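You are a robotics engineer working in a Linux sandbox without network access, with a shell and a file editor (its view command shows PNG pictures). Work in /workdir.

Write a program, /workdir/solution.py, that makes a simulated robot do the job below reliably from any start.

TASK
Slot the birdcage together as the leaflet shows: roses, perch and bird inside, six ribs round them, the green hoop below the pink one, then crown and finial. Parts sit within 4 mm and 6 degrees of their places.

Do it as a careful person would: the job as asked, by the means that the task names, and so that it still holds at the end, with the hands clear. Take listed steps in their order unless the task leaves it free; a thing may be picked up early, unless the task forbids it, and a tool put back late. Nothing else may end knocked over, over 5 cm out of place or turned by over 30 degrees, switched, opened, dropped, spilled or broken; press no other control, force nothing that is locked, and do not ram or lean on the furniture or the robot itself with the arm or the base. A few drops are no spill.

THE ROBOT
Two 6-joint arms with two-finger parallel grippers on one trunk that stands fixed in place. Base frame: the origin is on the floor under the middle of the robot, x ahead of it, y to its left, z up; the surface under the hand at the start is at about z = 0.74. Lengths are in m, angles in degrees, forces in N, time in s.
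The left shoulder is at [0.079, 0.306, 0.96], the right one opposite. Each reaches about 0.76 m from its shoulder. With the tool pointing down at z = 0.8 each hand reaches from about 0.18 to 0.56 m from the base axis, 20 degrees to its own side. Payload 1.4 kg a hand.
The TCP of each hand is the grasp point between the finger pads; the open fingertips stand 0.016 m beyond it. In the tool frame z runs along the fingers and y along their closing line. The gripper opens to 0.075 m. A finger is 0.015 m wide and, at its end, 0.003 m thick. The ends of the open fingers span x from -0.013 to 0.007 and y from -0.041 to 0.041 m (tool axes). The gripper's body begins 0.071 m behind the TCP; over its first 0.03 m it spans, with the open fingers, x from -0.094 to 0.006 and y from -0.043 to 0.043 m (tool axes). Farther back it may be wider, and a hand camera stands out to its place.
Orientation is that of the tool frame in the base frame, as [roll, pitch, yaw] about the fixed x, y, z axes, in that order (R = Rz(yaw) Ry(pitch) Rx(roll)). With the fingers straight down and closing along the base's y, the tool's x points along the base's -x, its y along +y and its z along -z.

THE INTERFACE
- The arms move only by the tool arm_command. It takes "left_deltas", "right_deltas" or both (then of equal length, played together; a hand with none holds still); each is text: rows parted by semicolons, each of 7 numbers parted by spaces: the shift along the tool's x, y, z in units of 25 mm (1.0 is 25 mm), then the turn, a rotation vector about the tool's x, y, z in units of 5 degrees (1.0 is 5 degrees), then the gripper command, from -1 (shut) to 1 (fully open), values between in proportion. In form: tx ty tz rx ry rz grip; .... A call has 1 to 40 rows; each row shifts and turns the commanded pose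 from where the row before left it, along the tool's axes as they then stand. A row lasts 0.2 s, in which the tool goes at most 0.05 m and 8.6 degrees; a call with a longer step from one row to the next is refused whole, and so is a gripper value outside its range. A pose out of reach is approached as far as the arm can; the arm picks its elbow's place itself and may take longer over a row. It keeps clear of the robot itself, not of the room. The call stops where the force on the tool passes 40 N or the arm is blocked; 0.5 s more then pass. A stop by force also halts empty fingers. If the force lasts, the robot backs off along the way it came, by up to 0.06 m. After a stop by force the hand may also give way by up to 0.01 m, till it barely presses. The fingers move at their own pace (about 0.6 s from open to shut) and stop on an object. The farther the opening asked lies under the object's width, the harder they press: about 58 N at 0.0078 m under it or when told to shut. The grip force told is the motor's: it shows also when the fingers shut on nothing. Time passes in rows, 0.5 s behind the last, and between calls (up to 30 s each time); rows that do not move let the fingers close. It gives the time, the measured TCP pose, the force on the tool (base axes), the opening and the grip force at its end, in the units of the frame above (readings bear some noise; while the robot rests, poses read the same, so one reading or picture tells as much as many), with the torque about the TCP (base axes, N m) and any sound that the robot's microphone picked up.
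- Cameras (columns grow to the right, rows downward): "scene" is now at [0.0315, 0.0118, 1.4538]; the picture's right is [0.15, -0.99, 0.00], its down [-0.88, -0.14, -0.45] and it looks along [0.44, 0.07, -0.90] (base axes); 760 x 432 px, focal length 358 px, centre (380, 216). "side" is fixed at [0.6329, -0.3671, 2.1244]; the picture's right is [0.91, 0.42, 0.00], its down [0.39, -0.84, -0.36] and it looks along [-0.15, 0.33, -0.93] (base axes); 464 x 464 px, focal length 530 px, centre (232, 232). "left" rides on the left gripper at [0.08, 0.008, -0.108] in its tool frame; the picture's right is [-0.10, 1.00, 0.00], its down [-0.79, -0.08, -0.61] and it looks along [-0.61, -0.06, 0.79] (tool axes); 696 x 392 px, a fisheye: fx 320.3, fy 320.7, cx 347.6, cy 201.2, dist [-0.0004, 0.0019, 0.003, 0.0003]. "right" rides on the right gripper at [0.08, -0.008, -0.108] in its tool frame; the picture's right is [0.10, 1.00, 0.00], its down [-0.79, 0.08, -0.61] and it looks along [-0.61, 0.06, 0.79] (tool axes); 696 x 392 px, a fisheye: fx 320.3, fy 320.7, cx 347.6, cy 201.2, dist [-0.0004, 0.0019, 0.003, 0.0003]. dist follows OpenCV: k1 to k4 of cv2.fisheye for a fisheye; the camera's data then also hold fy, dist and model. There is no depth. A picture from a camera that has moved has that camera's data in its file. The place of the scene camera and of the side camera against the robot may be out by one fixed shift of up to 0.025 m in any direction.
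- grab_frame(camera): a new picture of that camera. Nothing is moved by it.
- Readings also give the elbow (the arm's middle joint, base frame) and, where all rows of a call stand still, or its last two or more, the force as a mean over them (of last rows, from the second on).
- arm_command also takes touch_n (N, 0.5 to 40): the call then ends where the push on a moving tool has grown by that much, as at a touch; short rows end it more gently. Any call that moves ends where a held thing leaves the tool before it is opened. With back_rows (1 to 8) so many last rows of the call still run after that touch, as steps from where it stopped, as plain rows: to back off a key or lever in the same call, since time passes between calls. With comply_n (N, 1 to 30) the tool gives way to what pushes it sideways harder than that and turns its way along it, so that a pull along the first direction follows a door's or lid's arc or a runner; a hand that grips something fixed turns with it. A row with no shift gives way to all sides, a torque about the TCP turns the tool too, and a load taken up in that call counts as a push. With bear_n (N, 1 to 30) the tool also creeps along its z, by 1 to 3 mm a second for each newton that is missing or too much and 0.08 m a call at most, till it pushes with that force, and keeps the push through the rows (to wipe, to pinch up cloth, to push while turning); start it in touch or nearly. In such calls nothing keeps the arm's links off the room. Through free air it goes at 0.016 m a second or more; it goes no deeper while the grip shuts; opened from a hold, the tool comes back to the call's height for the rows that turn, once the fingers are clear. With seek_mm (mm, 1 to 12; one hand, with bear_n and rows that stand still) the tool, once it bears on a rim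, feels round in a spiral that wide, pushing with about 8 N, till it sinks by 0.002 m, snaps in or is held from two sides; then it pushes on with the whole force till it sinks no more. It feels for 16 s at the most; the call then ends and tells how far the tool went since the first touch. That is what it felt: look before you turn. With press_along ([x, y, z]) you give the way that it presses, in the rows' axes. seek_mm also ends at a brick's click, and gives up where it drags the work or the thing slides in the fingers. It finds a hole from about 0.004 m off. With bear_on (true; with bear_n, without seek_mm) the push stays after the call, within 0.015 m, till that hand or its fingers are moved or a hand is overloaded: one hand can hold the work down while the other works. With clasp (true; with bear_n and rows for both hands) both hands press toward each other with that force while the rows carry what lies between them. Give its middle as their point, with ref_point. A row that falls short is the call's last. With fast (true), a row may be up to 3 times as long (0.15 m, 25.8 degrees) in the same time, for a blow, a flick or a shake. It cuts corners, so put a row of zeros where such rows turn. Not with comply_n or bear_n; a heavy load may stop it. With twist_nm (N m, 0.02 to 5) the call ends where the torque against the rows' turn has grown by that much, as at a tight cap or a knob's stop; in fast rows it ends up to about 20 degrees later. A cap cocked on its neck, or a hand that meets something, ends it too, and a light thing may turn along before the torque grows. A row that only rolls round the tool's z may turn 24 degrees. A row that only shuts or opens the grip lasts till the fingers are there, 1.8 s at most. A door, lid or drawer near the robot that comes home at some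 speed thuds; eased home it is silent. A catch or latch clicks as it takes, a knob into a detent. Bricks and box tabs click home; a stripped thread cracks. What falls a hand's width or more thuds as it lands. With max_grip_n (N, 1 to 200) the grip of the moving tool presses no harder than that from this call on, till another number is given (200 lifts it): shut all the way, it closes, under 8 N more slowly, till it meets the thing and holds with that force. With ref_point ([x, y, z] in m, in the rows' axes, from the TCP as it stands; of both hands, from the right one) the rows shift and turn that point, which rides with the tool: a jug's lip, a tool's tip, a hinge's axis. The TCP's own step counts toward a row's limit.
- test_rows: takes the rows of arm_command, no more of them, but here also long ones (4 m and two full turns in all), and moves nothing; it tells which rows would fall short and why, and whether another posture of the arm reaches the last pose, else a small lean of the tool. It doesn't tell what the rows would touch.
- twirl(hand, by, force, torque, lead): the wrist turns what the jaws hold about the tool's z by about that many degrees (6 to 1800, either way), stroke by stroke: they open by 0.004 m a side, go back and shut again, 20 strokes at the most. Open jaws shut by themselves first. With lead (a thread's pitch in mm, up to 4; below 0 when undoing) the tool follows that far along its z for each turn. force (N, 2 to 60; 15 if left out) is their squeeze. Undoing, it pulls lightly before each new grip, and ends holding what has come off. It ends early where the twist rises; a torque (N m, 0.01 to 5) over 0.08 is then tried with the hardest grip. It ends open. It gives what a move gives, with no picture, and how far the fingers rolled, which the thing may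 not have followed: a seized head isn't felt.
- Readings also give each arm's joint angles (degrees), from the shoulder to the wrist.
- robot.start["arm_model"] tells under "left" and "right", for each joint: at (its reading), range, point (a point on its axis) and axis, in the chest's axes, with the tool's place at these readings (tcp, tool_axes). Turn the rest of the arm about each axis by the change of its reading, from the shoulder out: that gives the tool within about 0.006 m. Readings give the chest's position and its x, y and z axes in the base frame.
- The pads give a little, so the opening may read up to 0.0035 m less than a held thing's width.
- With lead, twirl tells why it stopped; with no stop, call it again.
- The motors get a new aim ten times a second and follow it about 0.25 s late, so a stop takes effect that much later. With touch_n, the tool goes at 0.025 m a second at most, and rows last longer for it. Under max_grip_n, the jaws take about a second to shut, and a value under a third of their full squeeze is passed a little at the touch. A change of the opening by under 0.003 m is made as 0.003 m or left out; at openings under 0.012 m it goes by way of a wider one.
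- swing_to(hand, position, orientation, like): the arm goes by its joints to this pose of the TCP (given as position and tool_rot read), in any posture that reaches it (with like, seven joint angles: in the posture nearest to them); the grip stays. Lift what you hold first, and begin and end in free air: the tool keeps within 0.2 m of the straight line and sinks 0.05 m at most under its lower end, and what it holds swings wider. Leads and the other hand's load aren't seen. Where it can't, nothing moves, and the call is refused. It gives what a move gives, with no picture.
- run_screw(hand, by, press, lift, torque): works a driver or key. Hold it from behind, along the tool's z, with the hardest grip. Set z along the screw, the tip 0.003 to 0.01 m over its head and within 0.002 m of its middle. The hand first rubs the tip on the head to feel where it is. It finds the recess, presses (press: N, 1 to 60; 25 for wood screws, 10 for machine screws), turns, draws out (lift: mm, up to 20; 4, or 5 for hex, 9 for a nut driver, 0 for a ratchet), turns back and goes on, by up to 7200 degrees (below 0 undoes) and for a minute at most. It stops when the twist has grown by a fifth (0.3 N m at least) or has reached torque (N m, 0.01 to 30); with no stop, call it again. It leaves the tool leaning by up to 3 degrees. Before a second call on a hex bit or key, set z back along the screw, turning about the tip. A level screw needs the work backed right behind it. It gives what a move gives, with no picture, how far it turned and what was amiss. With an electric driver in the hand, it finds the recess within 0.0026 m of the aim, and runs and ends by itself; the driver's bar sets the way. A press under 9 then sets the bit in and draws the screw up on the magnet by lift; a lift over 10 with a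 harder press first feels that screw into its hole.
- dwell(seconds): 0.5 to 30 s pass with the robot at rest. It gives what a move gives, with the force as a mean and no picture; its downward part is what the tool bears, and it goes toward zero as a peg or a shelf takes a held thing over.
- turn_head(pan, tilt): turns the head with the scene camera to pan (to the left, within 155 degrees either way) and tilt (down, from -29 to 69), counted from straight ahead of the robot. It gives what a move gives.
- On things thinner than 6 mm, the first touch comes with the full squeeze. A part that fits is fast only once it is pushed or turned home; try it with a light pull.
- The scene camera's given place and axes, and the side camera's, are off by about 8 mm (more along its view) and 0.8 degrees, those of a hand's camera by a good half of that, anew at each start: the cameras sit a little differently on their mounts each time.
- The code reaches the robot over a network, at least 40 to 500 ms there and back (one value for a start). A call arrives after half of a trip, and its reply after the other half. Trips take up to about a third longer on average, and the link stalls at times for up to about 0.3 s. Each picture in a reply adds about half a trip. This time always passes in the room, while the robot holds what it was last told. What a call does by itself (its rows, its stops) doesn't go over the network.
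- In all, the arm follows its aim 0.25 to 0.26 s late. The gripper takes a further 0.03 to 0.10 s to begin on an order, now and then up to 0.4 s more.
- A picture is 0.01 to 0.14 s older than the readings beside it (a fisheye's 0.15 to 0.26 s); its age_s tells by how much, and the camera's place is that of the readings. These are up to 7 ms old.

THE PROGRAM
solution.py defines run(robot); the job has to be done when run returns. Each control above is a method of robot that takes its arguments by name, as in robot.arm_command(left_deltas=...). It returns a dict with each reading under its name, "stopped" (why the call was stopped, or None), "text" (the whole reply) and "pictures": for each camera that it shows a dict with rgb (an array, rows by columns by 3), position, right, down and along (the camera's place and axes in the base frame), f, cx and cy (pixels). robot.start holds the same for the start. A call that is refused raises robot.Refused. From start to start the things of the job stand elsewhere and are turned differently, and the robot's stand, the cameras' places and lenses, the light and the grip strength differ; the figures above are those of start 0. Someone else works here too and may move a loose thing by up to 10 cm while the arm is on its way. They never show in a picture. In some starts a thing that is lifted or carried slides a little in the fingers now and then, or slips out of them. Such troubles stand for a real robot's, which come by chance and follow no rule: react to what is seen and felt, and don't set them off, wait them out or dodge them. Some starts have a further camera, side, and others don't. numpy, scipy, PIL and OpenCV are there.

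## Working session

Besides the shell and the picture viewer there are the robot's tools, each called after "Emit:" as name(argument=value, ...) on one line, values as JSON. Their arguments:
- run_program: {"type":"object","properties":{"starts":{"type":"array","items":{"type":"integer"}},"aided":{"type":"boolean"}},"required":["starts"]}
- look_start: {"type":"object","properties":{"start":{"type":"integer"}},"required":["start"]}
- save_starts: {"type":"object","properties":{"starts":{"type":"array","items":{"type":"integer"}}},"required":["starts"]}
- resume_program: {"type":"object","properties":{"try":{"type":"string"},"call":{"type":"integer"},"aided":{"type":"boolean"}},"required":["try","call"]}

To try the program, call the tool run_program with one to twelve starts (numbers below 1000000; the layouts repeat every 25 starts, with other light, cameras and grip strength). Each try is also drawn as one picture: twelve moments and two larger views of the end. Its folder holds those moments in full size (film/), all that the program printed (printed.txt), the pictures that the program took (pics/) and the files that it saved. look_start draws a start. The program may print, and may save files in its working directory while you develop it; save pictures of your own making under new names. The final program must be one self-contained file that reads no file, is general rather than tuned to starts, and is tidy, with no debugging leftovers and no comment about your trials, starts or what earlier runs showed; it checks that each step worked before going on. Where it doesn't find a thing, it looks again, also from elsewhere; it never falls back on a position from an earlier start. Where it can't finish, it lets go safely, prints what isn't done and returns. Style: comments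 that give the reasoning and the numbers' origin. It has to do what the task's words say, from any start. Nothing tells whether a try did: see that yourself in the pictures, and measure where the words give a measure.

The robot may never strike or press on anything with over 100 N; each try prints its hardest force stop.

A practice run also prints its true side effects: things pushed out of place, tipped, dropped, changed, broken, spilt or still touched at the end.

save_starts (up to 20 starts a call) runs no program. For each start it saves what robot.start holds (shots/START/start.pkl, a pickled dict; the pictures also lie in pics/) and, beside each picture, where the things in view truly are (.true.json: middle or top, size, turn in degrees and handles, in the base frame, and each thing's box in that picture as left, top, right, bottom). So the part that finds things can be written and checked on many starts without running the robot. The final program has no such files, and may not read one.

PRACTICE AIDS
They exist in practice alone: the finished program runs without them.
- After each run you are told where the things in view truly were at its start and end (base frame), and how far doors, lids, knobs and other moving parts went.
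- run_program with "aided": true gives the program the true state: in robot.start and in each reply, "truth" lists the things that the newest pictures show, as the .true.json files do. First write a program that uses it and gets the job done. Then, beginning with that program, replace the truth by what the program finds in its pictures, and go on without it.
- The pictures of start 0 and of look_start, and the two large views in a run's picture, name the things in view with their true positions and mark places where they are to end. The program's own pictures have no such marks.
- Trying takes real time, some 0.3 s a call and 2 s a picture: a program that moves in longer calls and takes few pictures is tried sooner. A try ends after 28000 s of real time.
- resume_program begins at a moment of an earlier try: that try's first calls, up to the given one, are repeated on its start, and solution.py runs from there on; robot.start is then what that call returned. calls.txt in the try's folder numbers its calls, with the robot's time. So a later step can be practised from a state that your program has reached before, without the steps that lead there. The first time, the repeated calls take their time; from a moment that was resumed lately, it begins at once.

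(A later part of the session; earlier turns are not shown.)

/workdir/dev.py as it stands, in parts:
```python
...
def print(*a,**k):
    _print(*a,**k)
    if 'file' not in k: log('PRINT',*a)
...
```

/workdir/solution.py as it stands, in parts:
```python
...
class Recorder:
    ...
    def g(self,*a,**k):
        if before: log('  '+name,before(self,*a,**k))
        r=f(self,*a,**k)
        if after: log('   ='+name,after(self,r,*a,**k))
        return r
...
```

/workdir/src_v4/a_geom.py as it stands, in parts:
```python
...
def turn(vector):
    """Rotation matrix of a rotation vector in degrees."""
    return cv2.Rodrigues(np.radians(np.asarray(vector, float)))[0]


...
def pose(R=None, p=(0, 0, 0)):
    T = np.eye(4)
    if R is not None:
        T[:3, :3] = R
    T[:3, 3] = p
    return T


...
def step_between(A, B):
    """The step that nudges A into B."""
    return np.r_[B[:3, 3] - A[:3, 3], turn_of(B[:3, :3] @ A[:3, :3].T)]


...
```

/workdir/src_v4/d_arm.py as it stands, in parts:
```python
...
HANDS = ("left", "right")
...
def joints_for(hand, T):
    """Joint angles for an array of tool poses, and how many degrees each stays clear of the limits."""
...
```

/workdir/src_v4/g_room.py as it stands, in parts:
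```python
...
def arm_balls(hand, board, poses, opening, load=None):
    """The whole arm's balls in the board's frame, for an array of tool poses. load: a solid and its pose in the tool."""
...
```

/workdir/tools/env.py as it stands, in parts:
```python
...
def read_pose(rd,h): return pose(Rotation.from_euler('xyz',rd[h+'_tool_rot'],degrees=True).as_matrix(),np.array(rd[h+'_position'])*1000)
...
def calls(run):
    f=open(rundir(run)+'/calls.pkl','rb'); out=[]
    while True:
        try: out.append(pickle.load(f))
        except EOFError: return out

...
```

View /workdir/v/a.png

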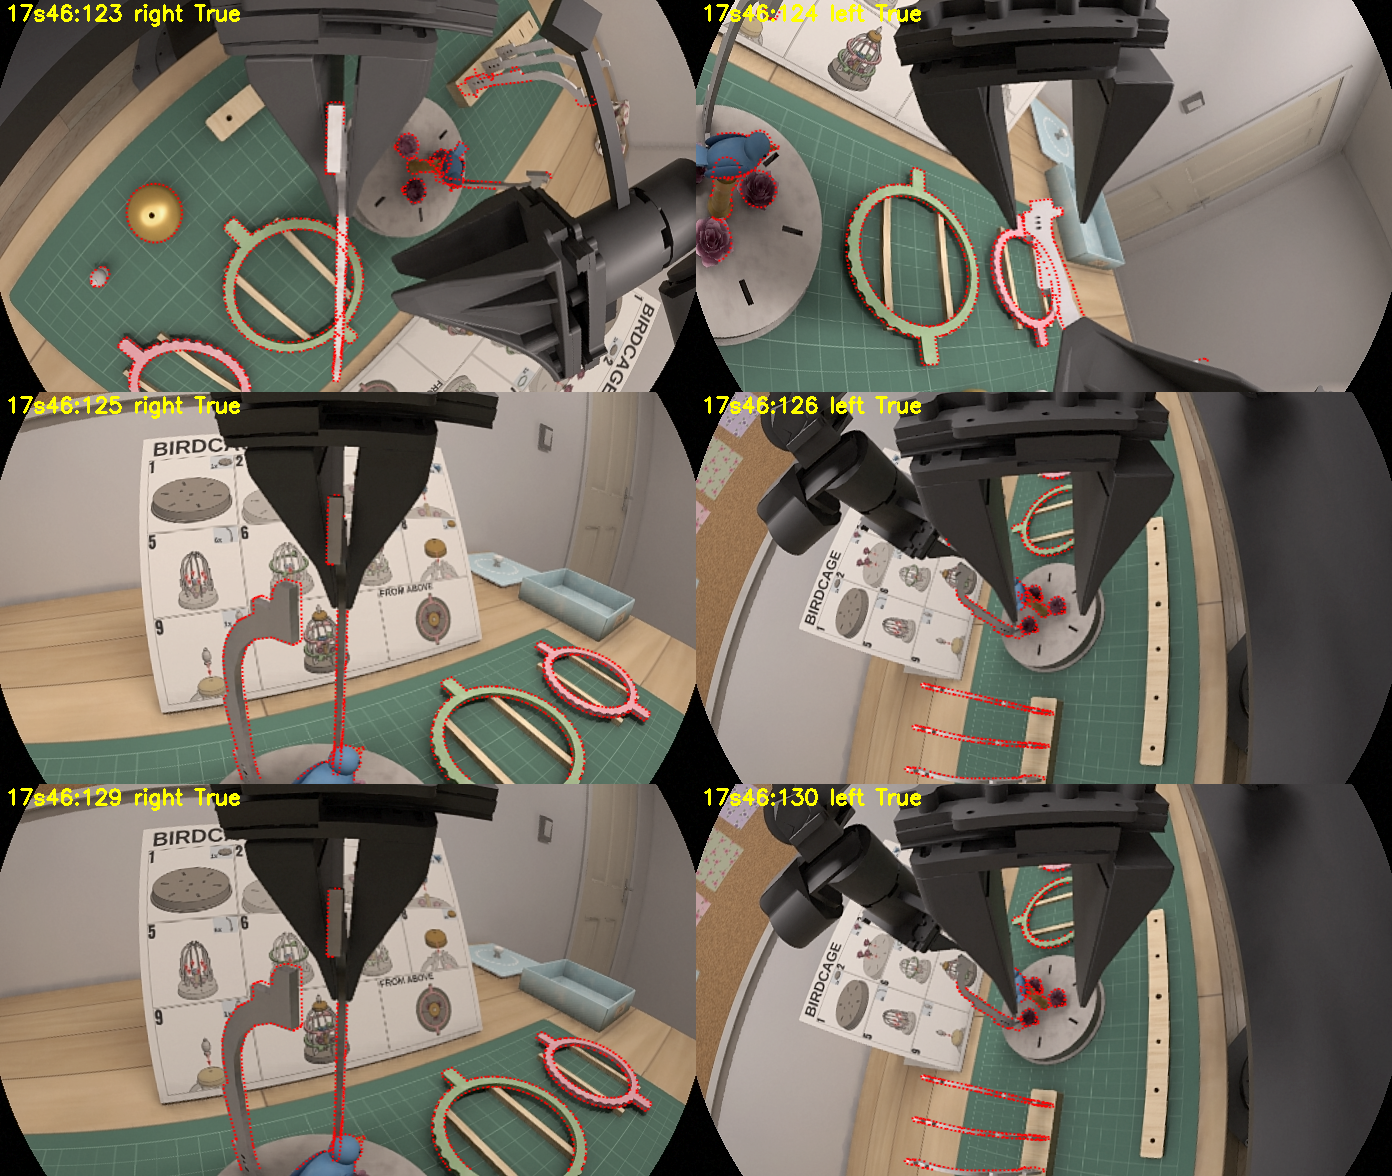

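```bash
cd /workdir; export OMP_NUM_THREADS=1 OPENBLAS_NUM_THREADS=1; cat > tools/t59.py <<'E'
# moves that ended far from where their rows lead, without a stop
exec(open('/workdir/tools/env.py').read())
for d in sorted(sum((glob.glob('/workdir/runs/%03d_start*'%int(a)) for a in sys.argv[1:]),[])):
    run=str(int(d.split('/')[-1][:3]))+'s'+d.split('start')[1]; C=calls(run); last=None
    for n,(name,k,r) in enumerate(C,1):
        if name!='arm_command': continue
        h='left' if 'left_deltas' in k else 'right'
        if last is not None:
            T=read_pose(last,h); rows=np.array([x.split() for x in k[h+'_deltas'].split(';')],float)
            for x in rows: T=T@pose(turn(x[3:6]*5),x[:3]*25)
            A=read_pose(r,h); m=step_between(T,A)
            if not r['stopped'] and (np.linalg.norm(m[:3])>7 or np.linalg.norm(m[3:])>2.5):
                B=np.eye(4); (a,ra),(b,rb)=(arm_balls(x,B,read_pose(r,x)[None],30) for x in HANDS); g=cdist(a[0],b[0])-ra[:,None]-rb; i,j=np.unravel_index(g.argmin(),g.shape)
                print(run,n,h[0],len(rows),'miss',m.round().astype(int),'at',A[:3,3].round().astype(int),'q',joints_for(h,A)[0].round().astype(int),'arms %.0f'%g.min(),i-len(ra),j-len(rb),[x for x in k if 'deltas' not in x])
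        last=r
print(C[-1][2].keys())
E
python tools/t59.py 15 16 17 | cut -c1-200
```

```text
15s36 121 r 13 miss [0 5 6 0 0 0] at [355 -70 808] q [38 42 88 51  0  2] arms 325 -25 -1 []
15s36 177 r 9 miss [ 2  2  9  2 -2  0] at [431  18 828] q [ 39  38 136 -70   6  -2] arms 32 -73 -22 ['touch_n']
15s36 191 r 9 miss [ 3  1  8  1 -2  0] at [431  18 828] q [ 39  41 137 -78   6  -2] arms 36 -85 -38 ['touch_n']
15s36 312 r 14 miss [ 5  4 18  2 -3  0] at [454  35 941] q [ 45  20 125 -41 -16   4] arms 20 -39 -62 ['touch_n']
15s36 315 r 7 miss [ -3  -2 -17  -2   3   0] at [450  31 947] q [ 45  17 123 -32 -15   5] arms 21 -39 -62 ['touch_n']
15s36 325 r 21 miss [ 8  4 20  3 -3  0] at [457  34 943] q [ 45  20 125 -40 -15   4] arms 17 -39 -62 ['touch_n']
15s36 328 r 7 miss [ -5  -2 -18  -2   3   1] at [451  29 948] q [ 44  17 124 -33 -14   4] arms 21 -39 -72 ['touch_n']
15s36 338 r 14 miss [ 8  4 22  3 -4  0] at [457  33 945] q [ 44  20 125 -41 -15   3] arms 18 -39 -62 ['touch_n']
15s36 341 r 7 miss [ -3  -2 -20  -2   3   0] at [453  31 948] q [ 44  17 123 -32 -14   4] arms 19 -39 -62 ['touch_n']
15s36 361 r 14 miss [ 6  2 20  3 -4  0] at [456  33 942] q [ 44  20 126 -41 -14   3] arms 20 -39 -62 ['touch_n']
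15s36 364 r 7 miss [ -4  -1 -19  -2   3   0] at [449  28 946] q [ 44  17 124 -33 -14   4] arms 23 -39 -62 ['touch_n']
15s36 385 r 14 miss [ 5  3 19  3 -3  0] at [455  32 942] q [ 44  19 125 -38 -14   3] arms 20 -39 -62 ['touch_n']
15s36 388 r 7 miss [ -2  -2 -19  -2   3   0] at [451  29 946] q [ 44  17 123 -31 -13   3] arms 21 -39 -62 ['touch_n']
15s36 398 r 14 miss [ 5  2 19  2 -3  0] at [454  30 940] q [ 44  19 126 -40 -13   3] arms 22 -39 -62 ['touch_n']
15s36 401 r 7 miss [ -3   0 -19  -2   3   1] at [450  28 945] q [ 44  17 124 -32 -13   3] arms 22 -39 -62 ['touch_n']
15s36 409 r 14 miss [ 3  2 19  2 -3  0] at [453  29 940] q [ 44  19 126 -39 -13   3] arms 24 -39 -62 ['touch_n']
15s36 412 r 5 miss [ -3  -1 -19  -2   3   0] at [449  29 944] q [ 44  17 124 -33 -13   3] arms 23 -39 -62 ['touch_n']
15s36 417 r 13 miss [ 4  1 18  3 -3  0] at [453  30 939] q [ 44  19 127 -42 -14   3] arms 24 -39 -62 ['touch_n']
15s36 420 r 7 miss [ -2   0 -18  -2   3   0] at [448  28 943] q [ 44  17 124 -33 -14   3] arms 24 -39 -62 ['touch_n']
15s36 425 r 14 miss [ 4  1 18  2 -3  0] at [452  30 939] q [ 44  19 127 -41 -14   3] arms 25 -39 -62 ['touch_n']
15s36 429 r 1 miss [-1  0 -8 -1  2  0] at [448  29 942] q [ 44  17 123 -29 -13   3] arms 23 -39 -62 []
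15s36 442 r 13 miss [ 4  2 18  2 -3  0] at [453  30 938] q [ 44  19 127 -42 -14   3] arms 24 -39 -62 ['touch_n']
15s36 445 r 7 miss [ -2  -1 -19  -2   3   1] at [450  28 942] q [ 44  17 125 -34 -13   3] arms 24 -39 -62 ['touch_n']
15s36 449 r 13 miss [ 4  2 18  2 -3  0] at [452  31 938] q [ 44  20 127 -43 -14   3] arms 25 -39 -62 ['touch_n']
15s36 452 r 7 miss [ -3  -1 -19  -2   3   0] at [449  28 942] q [ 44  17 125 -34 -13   3] arms 24 -39 -62 ['touch_n']
15s36 455 r 13 miss [ 5  2 18  2 -3  0] at [454  30 938] q [ 44  20 127 -42 -13   3] arms 23 -39 -50 ['touch_n']
15s36 458 r 6 miss [ -2   0 -19  -2   3   0] at [452  31 941] q [ 44  18 124 -34 -13   3] arms 21 -39 -62 ['touch_n']
15s36 473 r 20 miss [ 5  3 18  3 -4  0] at [455  34 937] q [ 44  21 127 -44 -14   2] arms 22 -39 -50 ['touch_n']
15s36 477 r 9 miss [ -8 -10 -24  -5   3  -1] at [288 158 902] q [ 58  24 124 -38  19  -6] arms 89 -9 -38 []
15s36 478 r 1 miss [ -5  -7 -20  -4   3   0] at [291 161 906] q [ 57  24 124 -38  20  -5] arms 88 -9 -38 []
15s36 532 r 8 miss [ 24 108  -4   0  -2   0] at [ 281 -293  984] q [ 2 11 95 88 -1  2] arms 516 -10 -10 []
15s36 547 l 12 miss [143 183  -1   7 -20  61] at [391 179 992] q [-13  27  69  88  -4 -55] arms 259 -12 -11 []
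15s36 549 r 12 miss [ 135 -186   -1   -7  -21  -61] at [ 387 -186  989] q [12 27 70 88  2 53] arms 211 -12 -11 []
15s36 558 r 6 miss [ 6 -7  1  1 -2  0] at [ 267 -189  989] q [21 12 93 88  5 19] arms 239 -1 -1 []
15s36 562 r 7 miss [ 22 100  -4   0  -2   0] at [ 279 -302  986] q [ 0 10 96 87 -1  0] arms 517 -10 -10 []
15s36 577 l 12 miss [144 180  -3   7 -20  61] at [391 178 991] q [-13  27  69  87  -4 -54] arms 258 -12 -11 []
15s36 579 r 12 miss [ 138 -191    0   -7  -21  -63] at [ 389 -191  991] q [12 26 70 88  2 54] arms 213 -12 -11 []
15s36 607 l 8 miss [-3 10 19  0  0  0] at [426 -24 903] q [-31  35  83  41 -19 -70] arms -9 -12 -1 ['touch_n']
15s36 608 l 3 miss [-3 10 18  0  0  0] at [426 -24 903] q [-31  35  83  41 -19 -70] arms -9 -12 -1 []
15s36 609 l 3 miss [-3 10 18  0  0  0] at [426 -24 903] q [-31  35  83  41 -19 -70] arms -9 -12 -1 []
15s36 643 r 7 miss [19 58 -5  0 -1  0] at [ 276 -344  985] q [-8 11 96 88 -3 -8] arms 523 -10 -10 []
15s36 658 l 12 miss [144 183  -2   7 -20  61] at [391 180 992] q [-12  27  69  87  -4 -54] arms 261 -12 -11 []
15s36 660 r 12 miss [ 138 -187   -2   -7  -21  -61] at [ 390 -187  988] q [12 27 70 88  2 53] arms 214 -12 -11 []
15s36 671 l 7 miss [ 10 -31  -1   0  -1   1] at [273 370 987] q [13 11 95 88  3 12] arms 430 -10 -34 []
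15s36 673 r 7 miss [ -1 216  -5   0  -1   1] at [ 257 -186  985] q [23 11 95 88  5 21] arms 430 -10 -34 []
15s36 684 r 7 miss [ 3 -9  1  1 -2  0] at [ 263 -192  989] q [21 11 94 88  5 19] arms 241 -1 -1 []
15s36 688 r 7 miss [ 7 21 -5  0 -1  0] at [ 265 -381  985] q [-15  11  97  88  -5 -15] arms 527 -10 -10 []
15s36 703 l 12 miss [145 181  -1   7 -19  61] at [394 178 992] q [-12  28  68  88  -4 -54] arms 258 -12 -11 []
15s36 705 r 12 miss [ 137 -183   -2   -6  -21  -61] at [ 389 -184  989] q [13 27 69 88  2 53] arms 209 -12 -11 []
15s39 131 r 17 miss [ 2 -1  9  0 -2 -1] at [ 433 -119  848] q [ 47  31 133 -39 -53 -31] arms 67 -183 -39 ['touch_n']
15s39 450 l 16 miss [ 4 -4  8 -1 -1  0] at [ 429 -134  983] q [-44  34  73  24 -25  19] arms 26 -38 -50 ['touch_n']
15s42 502 l 18 miss [ 4 -5  9 -1 -2 -1] at [493 -39 972] q [-32  34  71  33 -29  35] arms 31 -39 -162 ['touch_n']
15s42 517 l 18 miss [ 5 -5  8 -2 -2 -1] at [495 -37 972] q [-31  35  71  33 -30  36] arms 34 -39 -162 ['touch_n']
15s42 532 l 17 miss [ 3 -4  9 -2 -1  0] at [494 -34 973] q [-31  35  70  35 -30  37] arms 35 -39 -162 ['touch_n']
15s42 546 l 18 miss [ 5 -5  8 -2 -2  0] at [493 -38 972] q [-32  34  71  33 -30  37] arms 32 -39 -162 ['touch_n']
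15s42 549 l 3 miss [-5  4 -8  1  2  0] at [488 -33 974] q [-32  34  69  37 -30  37] arms 33 -39 -162 []
15s42 562 l 18 miss [ 3 -4  7 -1 -1  0] at [492 -36 972] q [-34  29  83  20 -19  22] arms 33 -39 -162 ['touch_n']
15s42 570 l 17 miss [ 3 -3  7 -1 -1  0] at [491 -36 972] q [-34  29  81  22 -19  22] arms 32 -39 -162 ['touch_n']
15s42 577 l 18 miss [ 5 -3  6 -1 -2  0] at [493 -38 971] q [-34  29  81  22 -19  22] arms 32 -39 -172 ['touch_n']
15s42 591 l 17 miss [ 3 -3  6 -1 -1  0] at [492 -34 972] q [-33  29  82  22 -20  22] arms 35 -39 -162 ['touch_n']
15s42 598 l 17 miss [ 3 -3  7 -1 -1  0] at [490 -37 972] q [-34  29  81  22 -20  22] arms 32 -39 -162 ['touch_n']
15s42 601 l 3 miss [-5  2 -9  1  1  0] at [486 -34 975] q [-34  29  80  26 -20  22] arms 31 -39 -162 []
15s42 609 l 18 miss [ 3 -3  7 -1 -1  0] at [489 -35 973] q [-37  26  87  16  -7  10] arms 31 -25 -138 ['touch_n']
15s42 617 l 18 miss [ 4 -4  6 -1 -1  0] at [492 -36 972] q [-37  27  87  16  -7   9] arms 31 -25 -138 ['touch_n']
15s42 631 l 18 miss [ 3 -3  7 -1 -1  0] at [490 -37 972] q [-37  26  87  15  -7   9] arms 30 -25 -138 ['touch_n']
15s42 646 l 18 miss [ 3 -3  7 -1 -2  0] at [492 -33 973] q [-36  26  87  15  -7  10] arms 34 -25 -138 ['touch_n']
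15s42 655 l 18 miss [ 5 -4  7 -1 -1  0] at [489 -36 972] q [-37  26  88  15  -7   9] arms 31 -25 -138 ['touch_n']
15s42 658 l 3 miss [-3  3 -7  1  1  0] at [485 -33 977] q [-37  26  85  19  -7   9] arms 31 -25 -124 []
15s42 666 l 17 miss [ 4 -3  7 -1 -1  0] at [491 -35 972] q [-36  26  88  15  -8  10] arms 34 -25 -138 ['touch_n']
15s42 675 l 17 miss [ 4 -2  7 -1 -1  0] at [490 -34 972] q [-36  26  88  15  -8  10] arms 34 -25 -138 ['touch_n']
15s42 684 l 18 miss [ 4 -3  7 -1 -2  0] at [491 -37 972] q [-36  27  86  16  -8  10] arms 31 -25 -138 ['touch_n']
15s42 693 l 17 miss [ 3 -3  7 -1 -1  0] at [490 -34 973] q [-36  27  85  18  -8  11] arms 32 -25 -138 ['touch_n']
15s42 702 l 18 miss [ 2 -3  7 -1 -1  0] at [487 -35 973] q [-37  27  85  18  -8  10] arms 31 -25 -138 ['touch_n']
15s42 705 l 3 miss [-2  2 -7  1  1  0] at [484 -33 978] q [-37  26  83  22  -8  10] arms 31 -25 -124 []
15s42 714 l 17 miss [ 4 -3  7 -1 -2  0] at [491 -36 973] q [-36  26  88  14  -8  11] arms 12 -39 -72 ['touch_n']
15s42 723 l 18 miss [ 3 -4  7 -1 -1  0] at [490 -36 972] q [-36  26  87  16  -8  11] arms 11 -39 -72 ['touch_n']
15s42 732 l 18 miss [ 5 -5  7 -1 -2  0] at [492 -38 972] q [-36  27  86  15  -8  11] arms 10 -39 -72 ['touch_n']
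15s42 745 l 17 miss [ 3 -4  7 -1 -2  0] at [492 -35 973] q [-36  26  88  14  -9  11] arms 13 -39 -72 ['touch_n']
15s42 757 l 18 miss [ 4 -3  7 -1 -1  0] at [490 -37 972] q [-36  26  88  15  -8  11] arms 10 -39 -72 ['touch_n']
15s42 760 l 3 miss [-4  2 -9  1  1  0] at [486 -35 976] q [-37  26  86  18  -8  11] arms 10 -39 -72 []
15s42 770 l 18 miss [ 4 -4  7 -1 -1  0] at [492 -35 972] q [-36  27  86  16 -11  14] arms 24 -38 -50 ['touch_n']
15s42 779 l 18 miss [ 5 -3  7 -1 -1  0] at [491 -35 972] q [-36  27  86  17 -10  15] arms 22 -38 -50 ['touch_n']
15s42 788 l 18 miss [ 4 -3  7 -1 -1  0] at [491 -36 972] q [-36  27  86  17 -11  15] arms 22 -38 -50 ['touch_n']
15s42 797 l 18 miss [ 4 -3  7 -1 -2  0] at [492 -34 972] q [-36  27  86  16 -11  15] arms 23 -38 -50 ['touch_n']
15s42 811 l 18 miss [ 4 -3  7 -1 -1  0] at [490 -37 972] q [-36  27  86  17 -12  14] arms 22 -38 -50 ['touch_n']
15s42 814 l 3 miss [-4  2 -8  1  1  0] at [486 -35 977] q [-36  27  84  20 -12  14] arms 21 -38 -50 []
15s42 825 l 17 miss [ 3 -3  6 -1 -1  0] at [492 -36 972] q [-35  27  85  18 -13  16] arms 24 -38 -50 ['touch_n']
15s42 840 l 18 miss [ 5 -4  7 -1 -1  0] at [493 -37 972] q [-35  29  81  22 -13  16] arms 21 -38 -50 ['touch_n']
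15s42 849 l 18 miss [ 4 -4  7 -1 -1  0] at [492 -38 972] q [-36  30  80  24 -12  17] arms 19 -38 -50 ['touch_n']
15s42 858 l 18 miss [ 4 -3  7 -1 -1  0] at [494 -34 972] q [-35  30  77  27 -12  17] arms 19 -38 -50 ['touch_n']
15s42 867 l 18 miss [ 4 -2  7 -1 -1  0] at [490 -36 972] q [-36  30  79  25 -11  17] arms 19 -38 -50 ['touch_n']
15s42 870 l 3 miss [-3  2 -7  1  1  0] at [487 -33 978] q [-36  30  77  29 -11  17] arms 17 -38 -50 []
15s42 880 l 17 miss [ 3 -3  7 -1 -1  0] at [491 -34 973] q [-35  30  79  25 -13  17] arms 29 -39 -173 ['touch_n']
15s42 889 l 19 miss [ 4 -3  7 -1 -2  0] at [492 -36 972] q [-35  29  80  24 -13  17] arms 28 -39 -173 ['touch_n']
15s42 897 l 18 miss [ 4 -4  6 -1 -2  0] at [492 -38 972] q [-35  31  77  27 -13  17] arms 25 -39 -173 ['touch_n']
15s42 906 l 17 miss [ 4 -2  7 -1 -1  0] at [492 -32 972] q [-35  30  79  25 -13  18] arms 30 -39 -173 ['touch_n']
15s42 915 l 18 miss [ 5 -4  6 -1 -1  0] at [490 -38 972] q [-35  29  80  24 -14  17] arms 28 -39 -173 ['touch_n']
15s42 918 l 3 miss [-5  3 -8  1  2  0] at [485 -35 977] q [-35  29  78  28 -14  17] arms 28 -39 -162 []
15s42 920 r 11 miss [-31 -37 120  -4 -16   0] at [ 505 -140 1154] q [ 18  35  22  83  15 -44] arms 62 -1 -38 []
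15s42 928 l 17 miss [ 5 -4  7 -1 -2  0] at [493 -37 972] q [-35  30  78  26 -13  17] arms 66 -1 -38 ['touch_n']
15s42 937 l 17 miss [ 4 -2  7 -1 -2  0] at [492 -36 972] q [-35  31  77  27 -13  17] arms 64 -1 -38 ['touch_n']
15s42 946 l 18 miss [ 4 -5  6 -1 -2  0] at [493 -39 972] q [-36  31  76  27 -13  17] arms 63 -1 -38 ['touch_n']
15s42 960 l 18 miss [ 3 -4  7 -1 -1  0] at [492 -37 972] q [-35  31  76  28 -13  18] arms 63 -1 -38 ['touch_n']
15s42 968 l 18 miss [ 5 -4  6 -1 -1  0] at [493 -38 972] q [-35  31  76  28 -13  18] arms 64 -1 -38 ['touch_n']
15s42 971 l 3 miss [-5  3 -7  1  2  0] at [488 -34 977] q [-35  31  74  32 -13  18] arms 60 -1 -38 []
15s42 981 l 18 miss [ 4 -3  7 -1 -1  0] at [491 -37 972] q [-36  30  79  25 -12  18] arms 5 -39 -72 ['touch_n']
15s42 988 l 18 miss [ 4 -3  7 -1 -1  0] at [493 -35 972] q [-35  30  78  25 -13  17] arms 9 -39 -72 ['touch_n']
15s42 997 l 17 miss [ 3 -3  7 -1 -1  0] at [490 -37 972] q [-36  30  78  26 -12  18] arms 5 -39 -72 ['touch_n']
15s42 1006 l 18 miss [ 5 -4  7 -1 -1  0] at [494 -34 972] q [-35  30  78  25 -13  18] arms 10 -39 -72 ['touch_n']
15s42 1020 l 18 miss [ 3 -2  7 -1 -1  0] at [490 -36 972] q [-36  30  79  26 -13  18] arms 6 -39 -72 ['touch_n']
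15s42 1034 l 17 miss [ 5 -3  7 -1 -2  0] at [493 -36 972] q [-35  30  79  25 -13  19] arms 18 -38 -62 ['touch_n']
15s42 1043 l 17 miss [ 5 -3  6 -1 -1  0] at [494 -36 972] q [-35  31  77  27 -13  19] arms 17 -38 -62 ['touch_n']
15s42 1057 l 18 miss [ 3 -3  7 -1 -2  0] at [491 -38 972] q [-36  30  79  25 -13  19] arms 16 -38 -62 ['touch_n']
15s42 1064 l 19 miss [ 4 -4  6 -1 -1  0] at [493 -37 972] q [-36  31  75  29 -12  20] arms 13 -38 -62 ['touch_n']
15s42 1078 l 17 miss [ 3 -4  6 -1 -1  0] at [491 -37 972] q [-36  30  78  26 -13  19] arms 16 -38 -62 ['touch_n']
15s42 1092 l 18 miss [ 4 -3  7 -1 -1  0] at [494 -36 972] q [-35  30  78  26 -13  18] arms 17 -38 -50 ['touch_n']
15s42 1100 l 18 miss [ 4 -4  7 -1 -2  0] at [491 -40 972] q [-36  31  76  27 -12  18] arms 13 -38 -62 ['touch_n']
15s42 1109 l 18 miss [ 5 -3  6 -1 -1  0] at [493 -38 972] q [-36  31  76  28 -12  18] arms 14 -38 -62 ['touch_n']
15s42 1121 l 18 miss [ 4 -2  7 -2 -1  0] at [494 -34 973] q [-35  30  77  26 -13  19] arms 17 -38 -50 ['touch_n']
15s42 1130 l 18 miss [ 5 -3  6 -1 -1  0] at [491 -37 972] q [-36  30  78  26 -12  19] arms 15 -38 -62 ['touch_n']
15s42 1133 l 3 miss [-5  3 -8  1  2  0] at [486 -34 978] q [-36  30  76  30 -12  19] arms 14 -38 -50 []
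15s42 1144 l 18 miss [ 3 -2  7 -1 -1  0] at [492 -35 972] q [-35  30  78  26 -13  17] arms 27 -39 -163 ['touch_n']
15s42 1153 l 18 miss [ 4 -2  7 -1 -1  0] at [491 -34 972] q [-35  30  79  26 -13  17] arms 28 -39 -163 ['touch_n']
15s42 1162 l 18 miss [ 4 -3  7 -1 -1  0] at [493 -37 972] q [-35  31  76  28 -13  18] arms 24 -39 -163 ['touch_n']
15s42 1171 l 19 miss [ 4 -4  6 -1 -1  0] at [493 -35 972] q [-35  30  79  24 -14  18] arms 29 -39 -163 ['touch_n']
15s42 1180 l 17 miss [ 5 -3  7 -1 -1  0] at [492 -36 972] q [-35  30  79  25 -13  18] arms 27 -39 -163 ['touch_n']
15s42 1183 l 3 miss [-4  2 -6  1  1  0] at [488 -33 979] q [-35  30  76  29 -13  18] arms 28 -39 -151 []
15s42 1185 r 9 miss [-24 -28 109  -3 -15   0] at [ 511 -131 1142] q [ 19  39  17  86  16 -43] arms 48 -1 -38 []
15s42 1191 l 18 miss [ 4 -4  6 -1 -1  0] at [494 -36 972] q [-35  31  76  28 -14  18] arms 51 -1 -38 ['touch_n']
15s42 1224 l 18 miss [ 3 -3  6 -1 -1  0] at [492 -34 972] q [-35  31  76  28 -14  18] arms 53 -1 -38 ['touch_n']
15s42 1250 l 18 miss [ 3 -3  7 -1 -1  0] at [492 -38 972] q [-35  30  79  25 -14  18] arms 8 -39 -72 ['touch_n']
15s42 1276 l 17 miss [ 3 -3  6 -1 -1  0] at [492 -37 972] q [-35  29  81  23 -13  17] arms 8 -39 -72 ['touch_n']
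15s42 1308 l 18 miss [ 3 -3  6 -1 -1  0] at [492 -37 972] q [-35  31  77  27 -14  20] arms 16 -38 -62 ['touch_n']
15s42 1327 l 7 miss [ 4  8 -2 -1 -1  0] at [280 188 987] q [-22  14  90  88  -3 -17] arms 438 -1 -22 []
15s42 1329 r 7 miss [ 14 -33   2   3  -5   0] at [ 290 -213  991] q [15 13 90 88  5 11] arms 273 -1 -1 []
< truncated lines 136-172 >
... 291 -252  988] q [ 8 13 92 88  4  8] arms 447 -33 -34 []
16s25 732 l 12 miss [136 201  -3   8 -23  65] at [392 200 989] q [-11  27  70  88  -1 -56] arms 273 -12 -11 []
16s25 734 r 13 miss [ 152 -194   -3   -7  -21  -65] at [ 407 -200  991] q [ 9 29 67 88  3 56] arms 234 -12 -11 []
16s25 741 l 6 miss [ 8 18  0 -2 -3  0] at [267 197 989] q [-20  11  94  88  -4 -18] arms 447 -12 -9 []
16s25 743 r 6 miss [  8 -15   0   1  -2   0] at [ 278 -200  990] q [17 13 92 88  6 17] arms 280 -1 -1 []
16s25 745 l 7 miss [  23 -160   -4   -1   -4    0] at [277 236 987] q [-13  11  95  88  -2 -12] arms 326 -1 -1 []
16s25 747 r 7 miss [17 91 -4  0 -2  0] at [ 294 -313  984] q [-3 13 92 88  0 -2] arms 447 -33 -34 []
16s25 762 l 12 miss [135 200  -3   8 -23  65] at [391 199 988] q [-11  26  71  87   0 -56] arms 273 -12 -11 []
16s25 764 r 14 miss [ 150 -185   -6   -6  -21  -63] at [ 403 -190  988] q [10 29 67 87  4 54] arms 227 -12 -11 []
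16s25 771 l 6 miss [11 25  2 -2 -3  0] at [272 203 991] q [-19  11  93  88  -4 -17] arms 454 -12 -9 []
16s25 773 r 6 miss [ 10 -15  -1   2  -3   0] at [ 279 -200  989] q [17 13 92 87  6 17] arms 289 -1 -1 []
16s25 775 l 7 miss [  25 -142   -3   -1   -4    0] at [278 253 988] q [-9 10 95 87 -1 -9] arms 346 -1 -1 []
16s25 777 r 7 miss [ 18 144  -3   1  -2   0] at [ 295 -260  986] q [ 6 14 92 88  3  7] arms 413 -33 -34 []
16s25 792 l 12 miss [136 201  -3   8 -22  65] at [393 200 990] q [-11  26  70  88   0 -56] arms 274 -12 -11 []
16s25 794 r 13 miss [ 151 -195   -3   -7  -21  -65] at [ 405 -201  991] q [ 9 28 67 88  3 55] arms 235 -12 -11 []
16s28 191 l 7 miss [ 6 12 -1 -1 -2  0] at [265 200 989] q [-19  10  95  88  -4 -21] arms 444 -12 -9 []
16s28 195 l 7 miss [  25 -110   -6    0   -3    0] at [279 294 986] q [-1 10 96 88  1 -4] arms 362 -1 -1 []
16s28 197 r 8 miss [ 8 28 -1  0 -1  0] at [ 269 -366  986] q [-14  10  96  88  -2 -10] arms 510 -8 -8 []
16s28 371 r 5 miss [ 6  4 10  1 -3  0] at [ 487 -104  829] q [ 22  29 134 -46  10  -2] arms 26 -51 -22 []
16s28 387 r 5 miss [ 4  2  7  1 -2  0] at [ 488 -104  827] q [ 22  29 134 -46   9  -2] arms 27 -51 -22 []
16s28 390 r 4 miss [ -4  -3 -10  -1   2   0] at [ 484 -106  829] q [ 21  27 133 -41  10  -2] arms 25 -51 -22 []
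16s28 574 r 16 miss [ 1 -2  7 -1 -1  0] at [ 479 -113  848] q [ 41  58  62  70 -36 -73] arms 21 -39 -18 []
16s28 846 l 21 miss [-2  0  7  0  0  0] at [468 -72 818] q [-46  42  99 -10  15 -14] arms 252 -1 -22 []
17s27 8 r 6 miss [ 2 -9 -3  1 -2  0] at [ 275 -192  986] q [19 13 93 87  7 20] arms 250 -1 -1 []
17s31 6 r 22 miss [-1 -1 27  0  0  0] at [316 121 839] q [ 66  39  89  29 -36  63] arms 140 -37 -1 []
17s31 8 r 3 miss [-2 -4 22 -1  1  0] at [316 120 838] q [ 66  39  89  29 -36  63] arms 140 -37 -1 []
17s31 9 r 3 miss [-2 -4 22 -1  1  0] at [316 120 837] q [ 66  39  89  29 -36  63] arms 140 -37 -1 []
17s31 10 r 3 miss [-2 -4 22 -1  1  0] at [316 120 837] q [ 66  39  89  29 -36  63] arms 141 -37 -1 []
17s31 11 r 12 miss [-25  -5  48   0   1   0] at [316 120 837] q [ 66  39  89  29 -36  63] arms 141 -37 -1 ['touch_n']
17s31 12 r 6 miss [-25  -5  48   0   1   0] at [316 120 837] q [ 66  39  89  29 -36  63] arms 141 -37 -1 []
17s31 13 r 6 miss [-25  -5  48   0   1   0] at [316 120 837] q [ 66  39  89  29 -36  63] arms 141 -37 -1 []
17s31 146 l 13 miss [ 1 -6  5  0  0  0] at [357  68 930] q [-28  -8 147 -21 -27  18] arms 10 -72 -12 []
17s31 194 r 11 miss [  2  -2 -13  -2   1   0] at [454 -12 996] q [37 29 67 52 -5  9] arms 58 -38 -60 []
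17s31 387 l 15 miss [ 3  1 33  0  0  0] at [323 -50 862] q [-65  23 116   7  43 -52] arms 84 -39 -150 ['touch_n']
17s31 390 l 18 miss [10 -3 18 -1 -4  2] at [333 -54 880] q [-65  22 115   6  47 -52] arms 79 -39 -62 ['touch_n']
17s31 393 l 15 miss [ -6  -1 -16   1   3  -2] at [326 -52 921] q [-63  17 109  20  40 -52] arms 62 -39 -38 ['touch_n']
17s31 409 l 15 miss [ 1  1 31  0  0  0] at [322 -51 860] q [-64  23 116   8  40 -52] arms 82 -39 -162 ['touch_n']
17s31 429 l 15 miss [ 1  1 32  0  0  0] at [322 -52 860] q [-64  23 114  10  41 -53] arms 81 -39 -150 ['touch_n']
17s31 458 l 15 miss [ 2  1 19  0  0  0] at [323 -53 848] q [-64  25 115   7  41 -52] arms 81 -39 -182 ['touch_n']
17s31 486 l 15 miss [ 3  2 29  0  0  0] at [321 -52 860] q [-64  23 114  10  41 -52] arms 82 -39 -150 ['touch_n']
17s31 560 r 4 miss [  0   0 -27   0   0   0] at [320 -16 833] q [ 67  25 142 -37 -62  44] arms 117 -183 -38 []
17s31 563 r 19 miss [-14 386  31   7 -39  -2] at [320 -16 833] q [ 67  25 142 -37 -62  44] arms 117 -183 -38 []
17s31 565 r 37 miss [-12 385  29   7 -38  -2] at [320 -16 833] q [ 67  25 142 -37 -62  44] arms 117 -183 -38 []
17s31 566 r 37 miss [-10 354  28   7 -35  -2] at [322 -47 832] q [ 64  20 149 -39 -56  43] arms 130 -183 -38 []
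17s33 234 r 5 miss [ -1   1 -10   0   1   0] at [ 532 -103  919] q [ 26  42  63  54 -22  54] arms 27 -38 -11 []
17s41 6 l 6 miss [12 25  0 -2 -4  0] at [280 212 990] q [-16  12  92  88  -4 -14] arms 466 -12 -9 []
17s41 8 r 6 miss [  7 -18  -1   2  -3   0] at [ 274 -196  989] q [19 12 92 88  5 18] arms 290 -1 -1 []
17s46 236 l 37 miss [-418 -213  368  -34   36  -45] at [ -66 -316 1232] q [-98  29  83 -48 -24  50] arms 30 -11 -9 []
17s46 240 r 40 miss [ 253  123 -186   14  -20   24] at [ 363 -170  938] q [ 31  11 103  63  -1 -81] arms -4 -11 -9 []
17s46 241 r 30 miss [183 222 -62  19 -19  20] at [ 363 -170  938] q [ 31  11 103  63  -1 -81] arms -4 -11 -9 []
17s46 242 r 40 miss [ 296  145 -218   17  -23   28] at [ 363 -170  938] q [ 31  11 103  63  -1 -81] arms -4 -11 -9 []
17s46 243 r 24 miss [135 190 -36  16 -15  16] at [ 363 -170  938] q [ 31  11 103  63  -1 -81] arms -4 -11 -9 []
17s46 244 r 40 miss [ 296  145 -218   17  -23   28] at [ 363 -170  938] q [ 31  11 103  63  -1 -81] arms -4 -11 -9 []
17s46 245 r 24 miss [135 190 -36  16 -15  16] at [ 363 -170  938] q [ 31  11 103  63  -1 -81] arms -4 -11 -9 []
17s46 246 r 40 miss [ 152   74 -101    9  -12   15] at [ 363 -170  938] q [ 31  11 103  63  -1 -81] arms -4 -11 -9 ['touch_n']
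17s46 247 r 40 miss [144 125 -55   9 -12  15] at [ 363 -170  938] q [ 31  11 103  63  -1 -81] arms -4 -11 -9 ['touch_n']
17s46 248 r 40 miss [ 97 135 -16  12 -13  10] at [ 363 -170  938] q [ 31  11 103  63  -1 -81] arms -4 -11 -9 ['touch_n']
17s46 249 r 11 miss [16 46  7  3 -2  5] at [ 363 -170  938] q [ 31  11 103  63  -1 -81] arms -5 -11 -9 ['touch_n']
17s46 250 r 40 miss [ 305  149 -202   18  -24   29] at [ 363 -170  938] q [ 31  11 103  63  -1 -81] arms -5 -11 -9 []
17s46 251 r 23 miss [121 177 -22  16 -14  15] at [ 363 -170  938] q [ 31  11 103  63  -1 -81] arms -5 -11 -9 []
17s46 252 r 40 miss [ 305  149 -202   18  -24   29] at [ 363 -170  938] q [ 31  11 103  63  -1 -81] arms -5 -11 -9 []
17s46 253 r 23 miss [121 177 -22  16 -14  15] at [ 363 -170  938] q [ 31  11 103  63  -1 -81] arms -5 -11 -9 []
17s46 256 r 3 miss [  2   1 -35   0   0   0] at [ 363 -170  938] q [ 31  11 103  63  -1 -81] arms -5 -11 -9 []
17s46 260 l 34 miss [-365 -301  315  -61   33  -56] at [ -67 -317 1230] q [-98  30  83 -48 -24  50] arms -5 -11 -9 []
17s46 264 r 40 miss [ 242  186 -179   29  -19   32] at [339 -73 953] q [ 38  12  97  63  18 -93] arms -3 -11 -9 []
17s46 265 r 30 miss [ 95 278   4  30 -15  24] at [339 -74 954] q [ 37  11  97  63  18 -93] arms -4 -11 -9 []
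17s46 266 r 40 miss [ 268  206 -200   32  -22   35] at [339 -74 954] q [ 37  11  97  63  18 -93] arms -4 -11 -9 []
17s46 267 r 26 miss [ 68 244  19  27 -12  21] at [339 -74 954] q [ 37  11  97  63  18 -93] arms -4 -11 -9 []
17s46 268 r 40 miss [ 268  206 -200   32  -22   35] at [339 -74 954] q [ 37  11  97  63  18 -93] arms -4 -11 -9 []
17s46 269 r 26 miss [ 68 244  19  27 -12  21] at [339 -74 954] q [ 37  11  97  63  18 -93] arms -4 -11 -9 []
17s46 270 r 40 miss [139 102 -92  17 -11  18] at [339 -74 954] q [ 37  11  97  64  18 -93] arms -4 -11 -9 ['touch_n']
17s46 271 r 40 miss [111 161 -29  17 -11  18] at [339 -74 954] q [ 37  11  97  64  18 -93] arms -4 -11 -9 ['touch_n']
17s46 272 r 40 miss [ 48 143  25  14 -10  11] at [339 -74 954] q [ 37  11  97  64  18 -93] arms -4 -11 -9 ['touch_n']
17s46 273 r 21 miss [-2 33 13  3 -1  4] at [ 340 -119  942] q [ 34  11 100  66  13 -92] arms -5 -11 -9 ['touch_n']
17s46 274 r 40 miss [ 290  181 -200   30  -21   35] at [ 340 -119  942] q [ 34  11 100  66  13 -92] arms -5 -11 -9 []
17s46 275 r 23 miss [ 75 202   4  22 -11  17] at [ 340 -119  942] q [ 34  11 100  66  13 -92] arms -5 -11 -9 []
17s46 276 r 40 miss [ 290  181 -200   30  -21   35] at [ 340 -119  942] q [ 34  11 100  66  13 -92] arms -5 -11 -9 []
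17s46 277 r 23 miss [ 75 202   4  22 -11  17] at [ 340 -119  942] q [ 34  11 100  66  13 -92] arms -5 -11 -9 []
17s46 280 r 3 miss [ -4  12 -33   0   0   0] at [ 340 -120  942] q [ 34  11 100  66  13 -92] arms -5 -11 -9 []
17s46 282 l 40 miss [-421 -310  -98   12  -15 -105] at [ -67 -317 1229] q [-98  30  83 -48 -24  50] arms -5 -11 -9 []
17s46 283 l 30 miss [-194  150  465  -20   61  -26] at [ -67 -317 1229] q [-98  30  83 -48 -24  50] arms -5 -11 -9 []
17s46 285 l 40 miss [  0   0 104   0   0   0] at [ -67 -317 1213] q [-98  30  85 -51 -24  50] arms -7 -11 -9 ['touch_n']
17s46 286 l 40 miss [  0   0 120   0   0   0] at [ -67 -317 1213] q [-98  30  85 -51 -24  50] arms -7 -11 -9 ['touch_n']
17s46 287 l 40 miss [  1   0 115   0   0   0] at [ -66 -317 1208] q [-98  31  86 -52 -24  50] arms -7 -11 -9 ['touch_n']
17s46 288 l 38 miss [  0   0 114   0   0   0] at [ -66 -317 1208] q [-98  31  86 -52 -24  50] arms -7 -11 -9 ['touch_n']
17s46 290 l 4 miss [ 33   0 -12   0   0   0] at [ -66 -317 1208] q [-98  31  86 -52 -24  50] arms -7 -11 -9 []
17s46 292 l 40 miss [-427 -652  200  -66  -99 -110] at [ -66 -317 1227] q [-98  30  83 -49 -24  50] arms -7 -11 -9 []
17s46 293 l 4 miss [-58  44  32 -19  -8  -6] at [ -66 -316 1227] q [-98  30  83 -49 -24  50] arms -7 -11 -9 []
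17s46 294 l 40 miss [-398 -666  209  -69 -110 -109] at [ -66 -316 1227] q [-98  30  83 -49 -24  50] arms -7 -11 -9 []
17s46 295 l 2 miss [-32  26  15 -11  -4  -3] at [ -66 -317 1227] q [-98  30  83 -48 -24  50] arms -7 -11 -9 []
17s46 299 l 40 miss [-328 -486  237   86  113   84] at [ -65 -317 1227] q [-98  30  83 -48 -24  50] arms -7 -11 -9 []
17s46 302 r 29 miss [ 81  72 -45  24 -19 121] at [ 340 -120  942] q [ 34  11 100  66  12 -91] arms -8 -11 -9 []
17s46 304 l 40 miss [-521 -550  149  -61  -64 -110] at [ -65 -317 1226] q [-98  30  83 -48 -24  50] arms -8 -11 -9 []
17s46 305 l 11 miss [-186  110  147  -64  -12  -26] at [ -65 -317 1227] q [-98  30  83 -48 -24  50] arms -8 -11 -9 []
17s46 309 l 30 miss [ -1 -11   2  -3  -3  -3] at [335  37 994] q [-47  35  56  88   2  17] arms 278 -1 -5 []
17s46 322 l 12 miss [143 208  -7   8 -25  68] at [397 197 985] q [-11  28  70  88   1 -60] arms 279 -12 -11 []
17s46 324 r 13 miss [ 133 -141    3   -3  -17  -48] at [ 376 -148  989] q [18 27 70 86  5 44] arms 202 -12 -11 []
17s46 328 r 7 miss [-10  -1  -2   0   2   0] at [450 -92 897] q [28 37 74 56 -1 11] arms 16 -1 -1 []
17s46 352 l 37 miss [-179  246  189   59   44  -58] at [ 268   82 1037] q [-65  13  85  83  34   9] arms 11 -1 -6 []
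17s46 369 l 37 miss [-189  243  188   61   43  -59] at [ 260   80 1036] q [-68  11  87  82  35   8] arms 22 -1 -7 []
17s46 427 r 10 miss [ 0 -1  8  0  0  1] at [466 -43 923] q [ 36  39  65  61 -23  61] arms 25 -1 -7 []
17s46 429 r 3 miss [-2  0 -7 -1  0 -1] at [471 -48 925] q [ 34  40  63  62 -21  60] arms 30 -1 -7 []
17s46 470 r 6 miss [-9  7 -8  2  4  1] at [457 -33 942] q [ 35  42  55  71 -17  62] arms 25 -1 -7 []
17s46 473 l 21 miss [-190  242  183   61   43  -58] at [ 260   79 1032] q [-68  12  88  81  36   7] arms 25 -1 -7 []
17s46 491 r 12 miss [ 0 -2  9  0  0  0] at [466 -43 923] q [ 35  41  62  64 -19  61] arms 27 -1 -7 []
17s46 546 r 10 miss [ 1 -2  8  0  0  0] at [471 -45 924] q [ 35  41  62  63 -21  61] arms 26 -1 -7 []
17s46 551 r 4 miss [ 7 -2  2  0 -1  0] at [473 -43 927] q [ 35  40  63  61 -23  61] arms 25 -1 -7 ['touch_n']
17s46 552 r 1 miss [ 7 -1  2  0 -1  0] at [473 -43 927] q [ 35  40  63  62 -23  61] arms 25 -1 -7 []
17s46 553 r 1 miss [ 7 -1  2  0 -1  0] at [473 -43 927] q [ 35  40  63  62 -23  61] arms 24 -1 -7 []
17s46 556 r 2 miss [ 8 -2  3  0 -1  0] at [473 -43 927] q [ 35  40  63  62 -23  61] arms 24 -1 -7 ['touch_n']
17s46 557 r 1 miss [ 8 -2  3  0 -1  0] at [473 -43 927] q [ 35  40  63  62 -23  61] arms 24 -1 -7 []
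17s46 558 r 1 miss [ 8 -2  3  0 -1  0] at [473 -43 927] q [ 35  40  63  62 -23  61] arms 24 -1 -7 []
17s46 561 r 2 miss [ 8 -2  2  0 -1  0] at [473 -43 927] q [ 35  40  63  62 -23  61] arms 24 -1 -7 ['touch_n']
17s46 562 r 1 miss [ 8 -2  2  0 -1  0] at [473 -43 927] q [ 35  40  63  62 -23  61] arms 24 -1 -7 []
17s46 563 r 1 miss [ 8 -2  2  0 -1  0] at [473 -43 927] q [ 35  40  63  62 -23  61] arms 24 -1 -7 []
17s46 566 r 2 miss [ 8 -2  2  0 -1  0] at [473 -43 927] q [ 35  40  63  62 -23  61] arms 24 -1 -7 ['touch_n']
17s46 567 r 1 miss [ 8 -2  2  0 -1  0] at [473 -43 927] q [ 35  40  63  62 -23  61] arms 24 -1 -7 []
17s46 568 r 1 miss [ 8 -2  2  0 -1  0] at [473 -43 927] q [ 35  40  63  62 -23  61] arms 24 -1 -7 []
17s46 571 r 2 miss [ 8 -2  2  0 -1  0] at [473 -43 927] q [ 35  40  63  62 -23  61] arms 24 -1 -7 ['touch_n']
17s46 572 r 1 miss [ 8 -2  2  0 -1  0] at [473 -43 927] q [ 35  40  63  61 -23  61] arms 24 -1 -7 []
17s46 573 r 1 miss [ 8 -2  2  0 -1  0] at [473 -43 927] q [ 35  40  63  61 -23  61] arms 24 -1 -7 []
17s46 577 l 20 miss [-191  236  190   61   42  -58] at [ 260   79 1031] q [-68  12  88  81  36   7] arms 23 -1 -7 []
17s46 580 r 4 miss [ 3 -4  9 -1  0  0] at [468 -44 933] q [ 36  40  61  65 -23  61] arms 23 -1 -7 ['touch_n']
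17s46 581 r 1 miss [ 3 -4  9 -1  0  0] at [468 -44 933] q [ 36  40  61  65 -23  61] arms 23 -1 -7 []
17s46 582 r 1 miss [ 3 -4  9 -1  0  0] at [468 -44 933] q [ 36  40  61  65 -23  61] arms 23 -1 -7 []
17s46 585 r 2 miss [ 3 -3  9 -1  0  0] at [468 -44 933] q [ 36  40  61  65 -23  61] arms 23 -1 -7 ['touch_n']
17s46 586 r 1 miss [ 3 -3  9 -1  0  0] at [468 -44 933] q [ 36  40  61  65 -23  61] arms 23 -1 -7 []
17s46 587 r 1 miss [ 3 -3  9 -1  0  0] at [468 -44 933] q [ 36  40  61  65 -23  61] arms 23 -1 -7 []
17s47 6 l 7 miss [ 3  8 -1 -1 -2  0] at [270 187 989] q [-20  12  93  87  -7 -19] arms 442 -12 -9 []
17s47 338 l 13 miss [ 3 -4  6 -2 -1  0] at [ 383 -108  840] q [-58  35 121 -41  23 -13] arms 31 -25 -50 []
17s47 340 l 3 miss [-2  4 -7  2  1  0] at [ 382 -110  844] q [-58  34 121 -41  22 -13] arms 29 -25 -50 []
17s49 142 l 12 miss [ 5 -3  6 -1 -2  0] at [543 -78 840] q [-39  48  87 -13  -1  24] arms 29 -38 -72 []
17s49 144 l 2 miss [-4  3 -7  1  2  0] at [542 -80 840] q [-40  48  87 -13  -1  24] arms 28 -38 -72 []
17s53 149 l 3 miss [-1  2 -8  1  1  0] at [ 526 -105  845] q [-56  78  65 -56  60  70] arms 23 -1 -11 []
dict_keys(['stopped', 'clock', 'left_position', 'left_tool_rot', 'left_wrist_force', 'left_ft_torque', 'left_grip_width', 'left_grip_force', 'left_joint angles', 'left_elbow', 'right_position', 'right
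```

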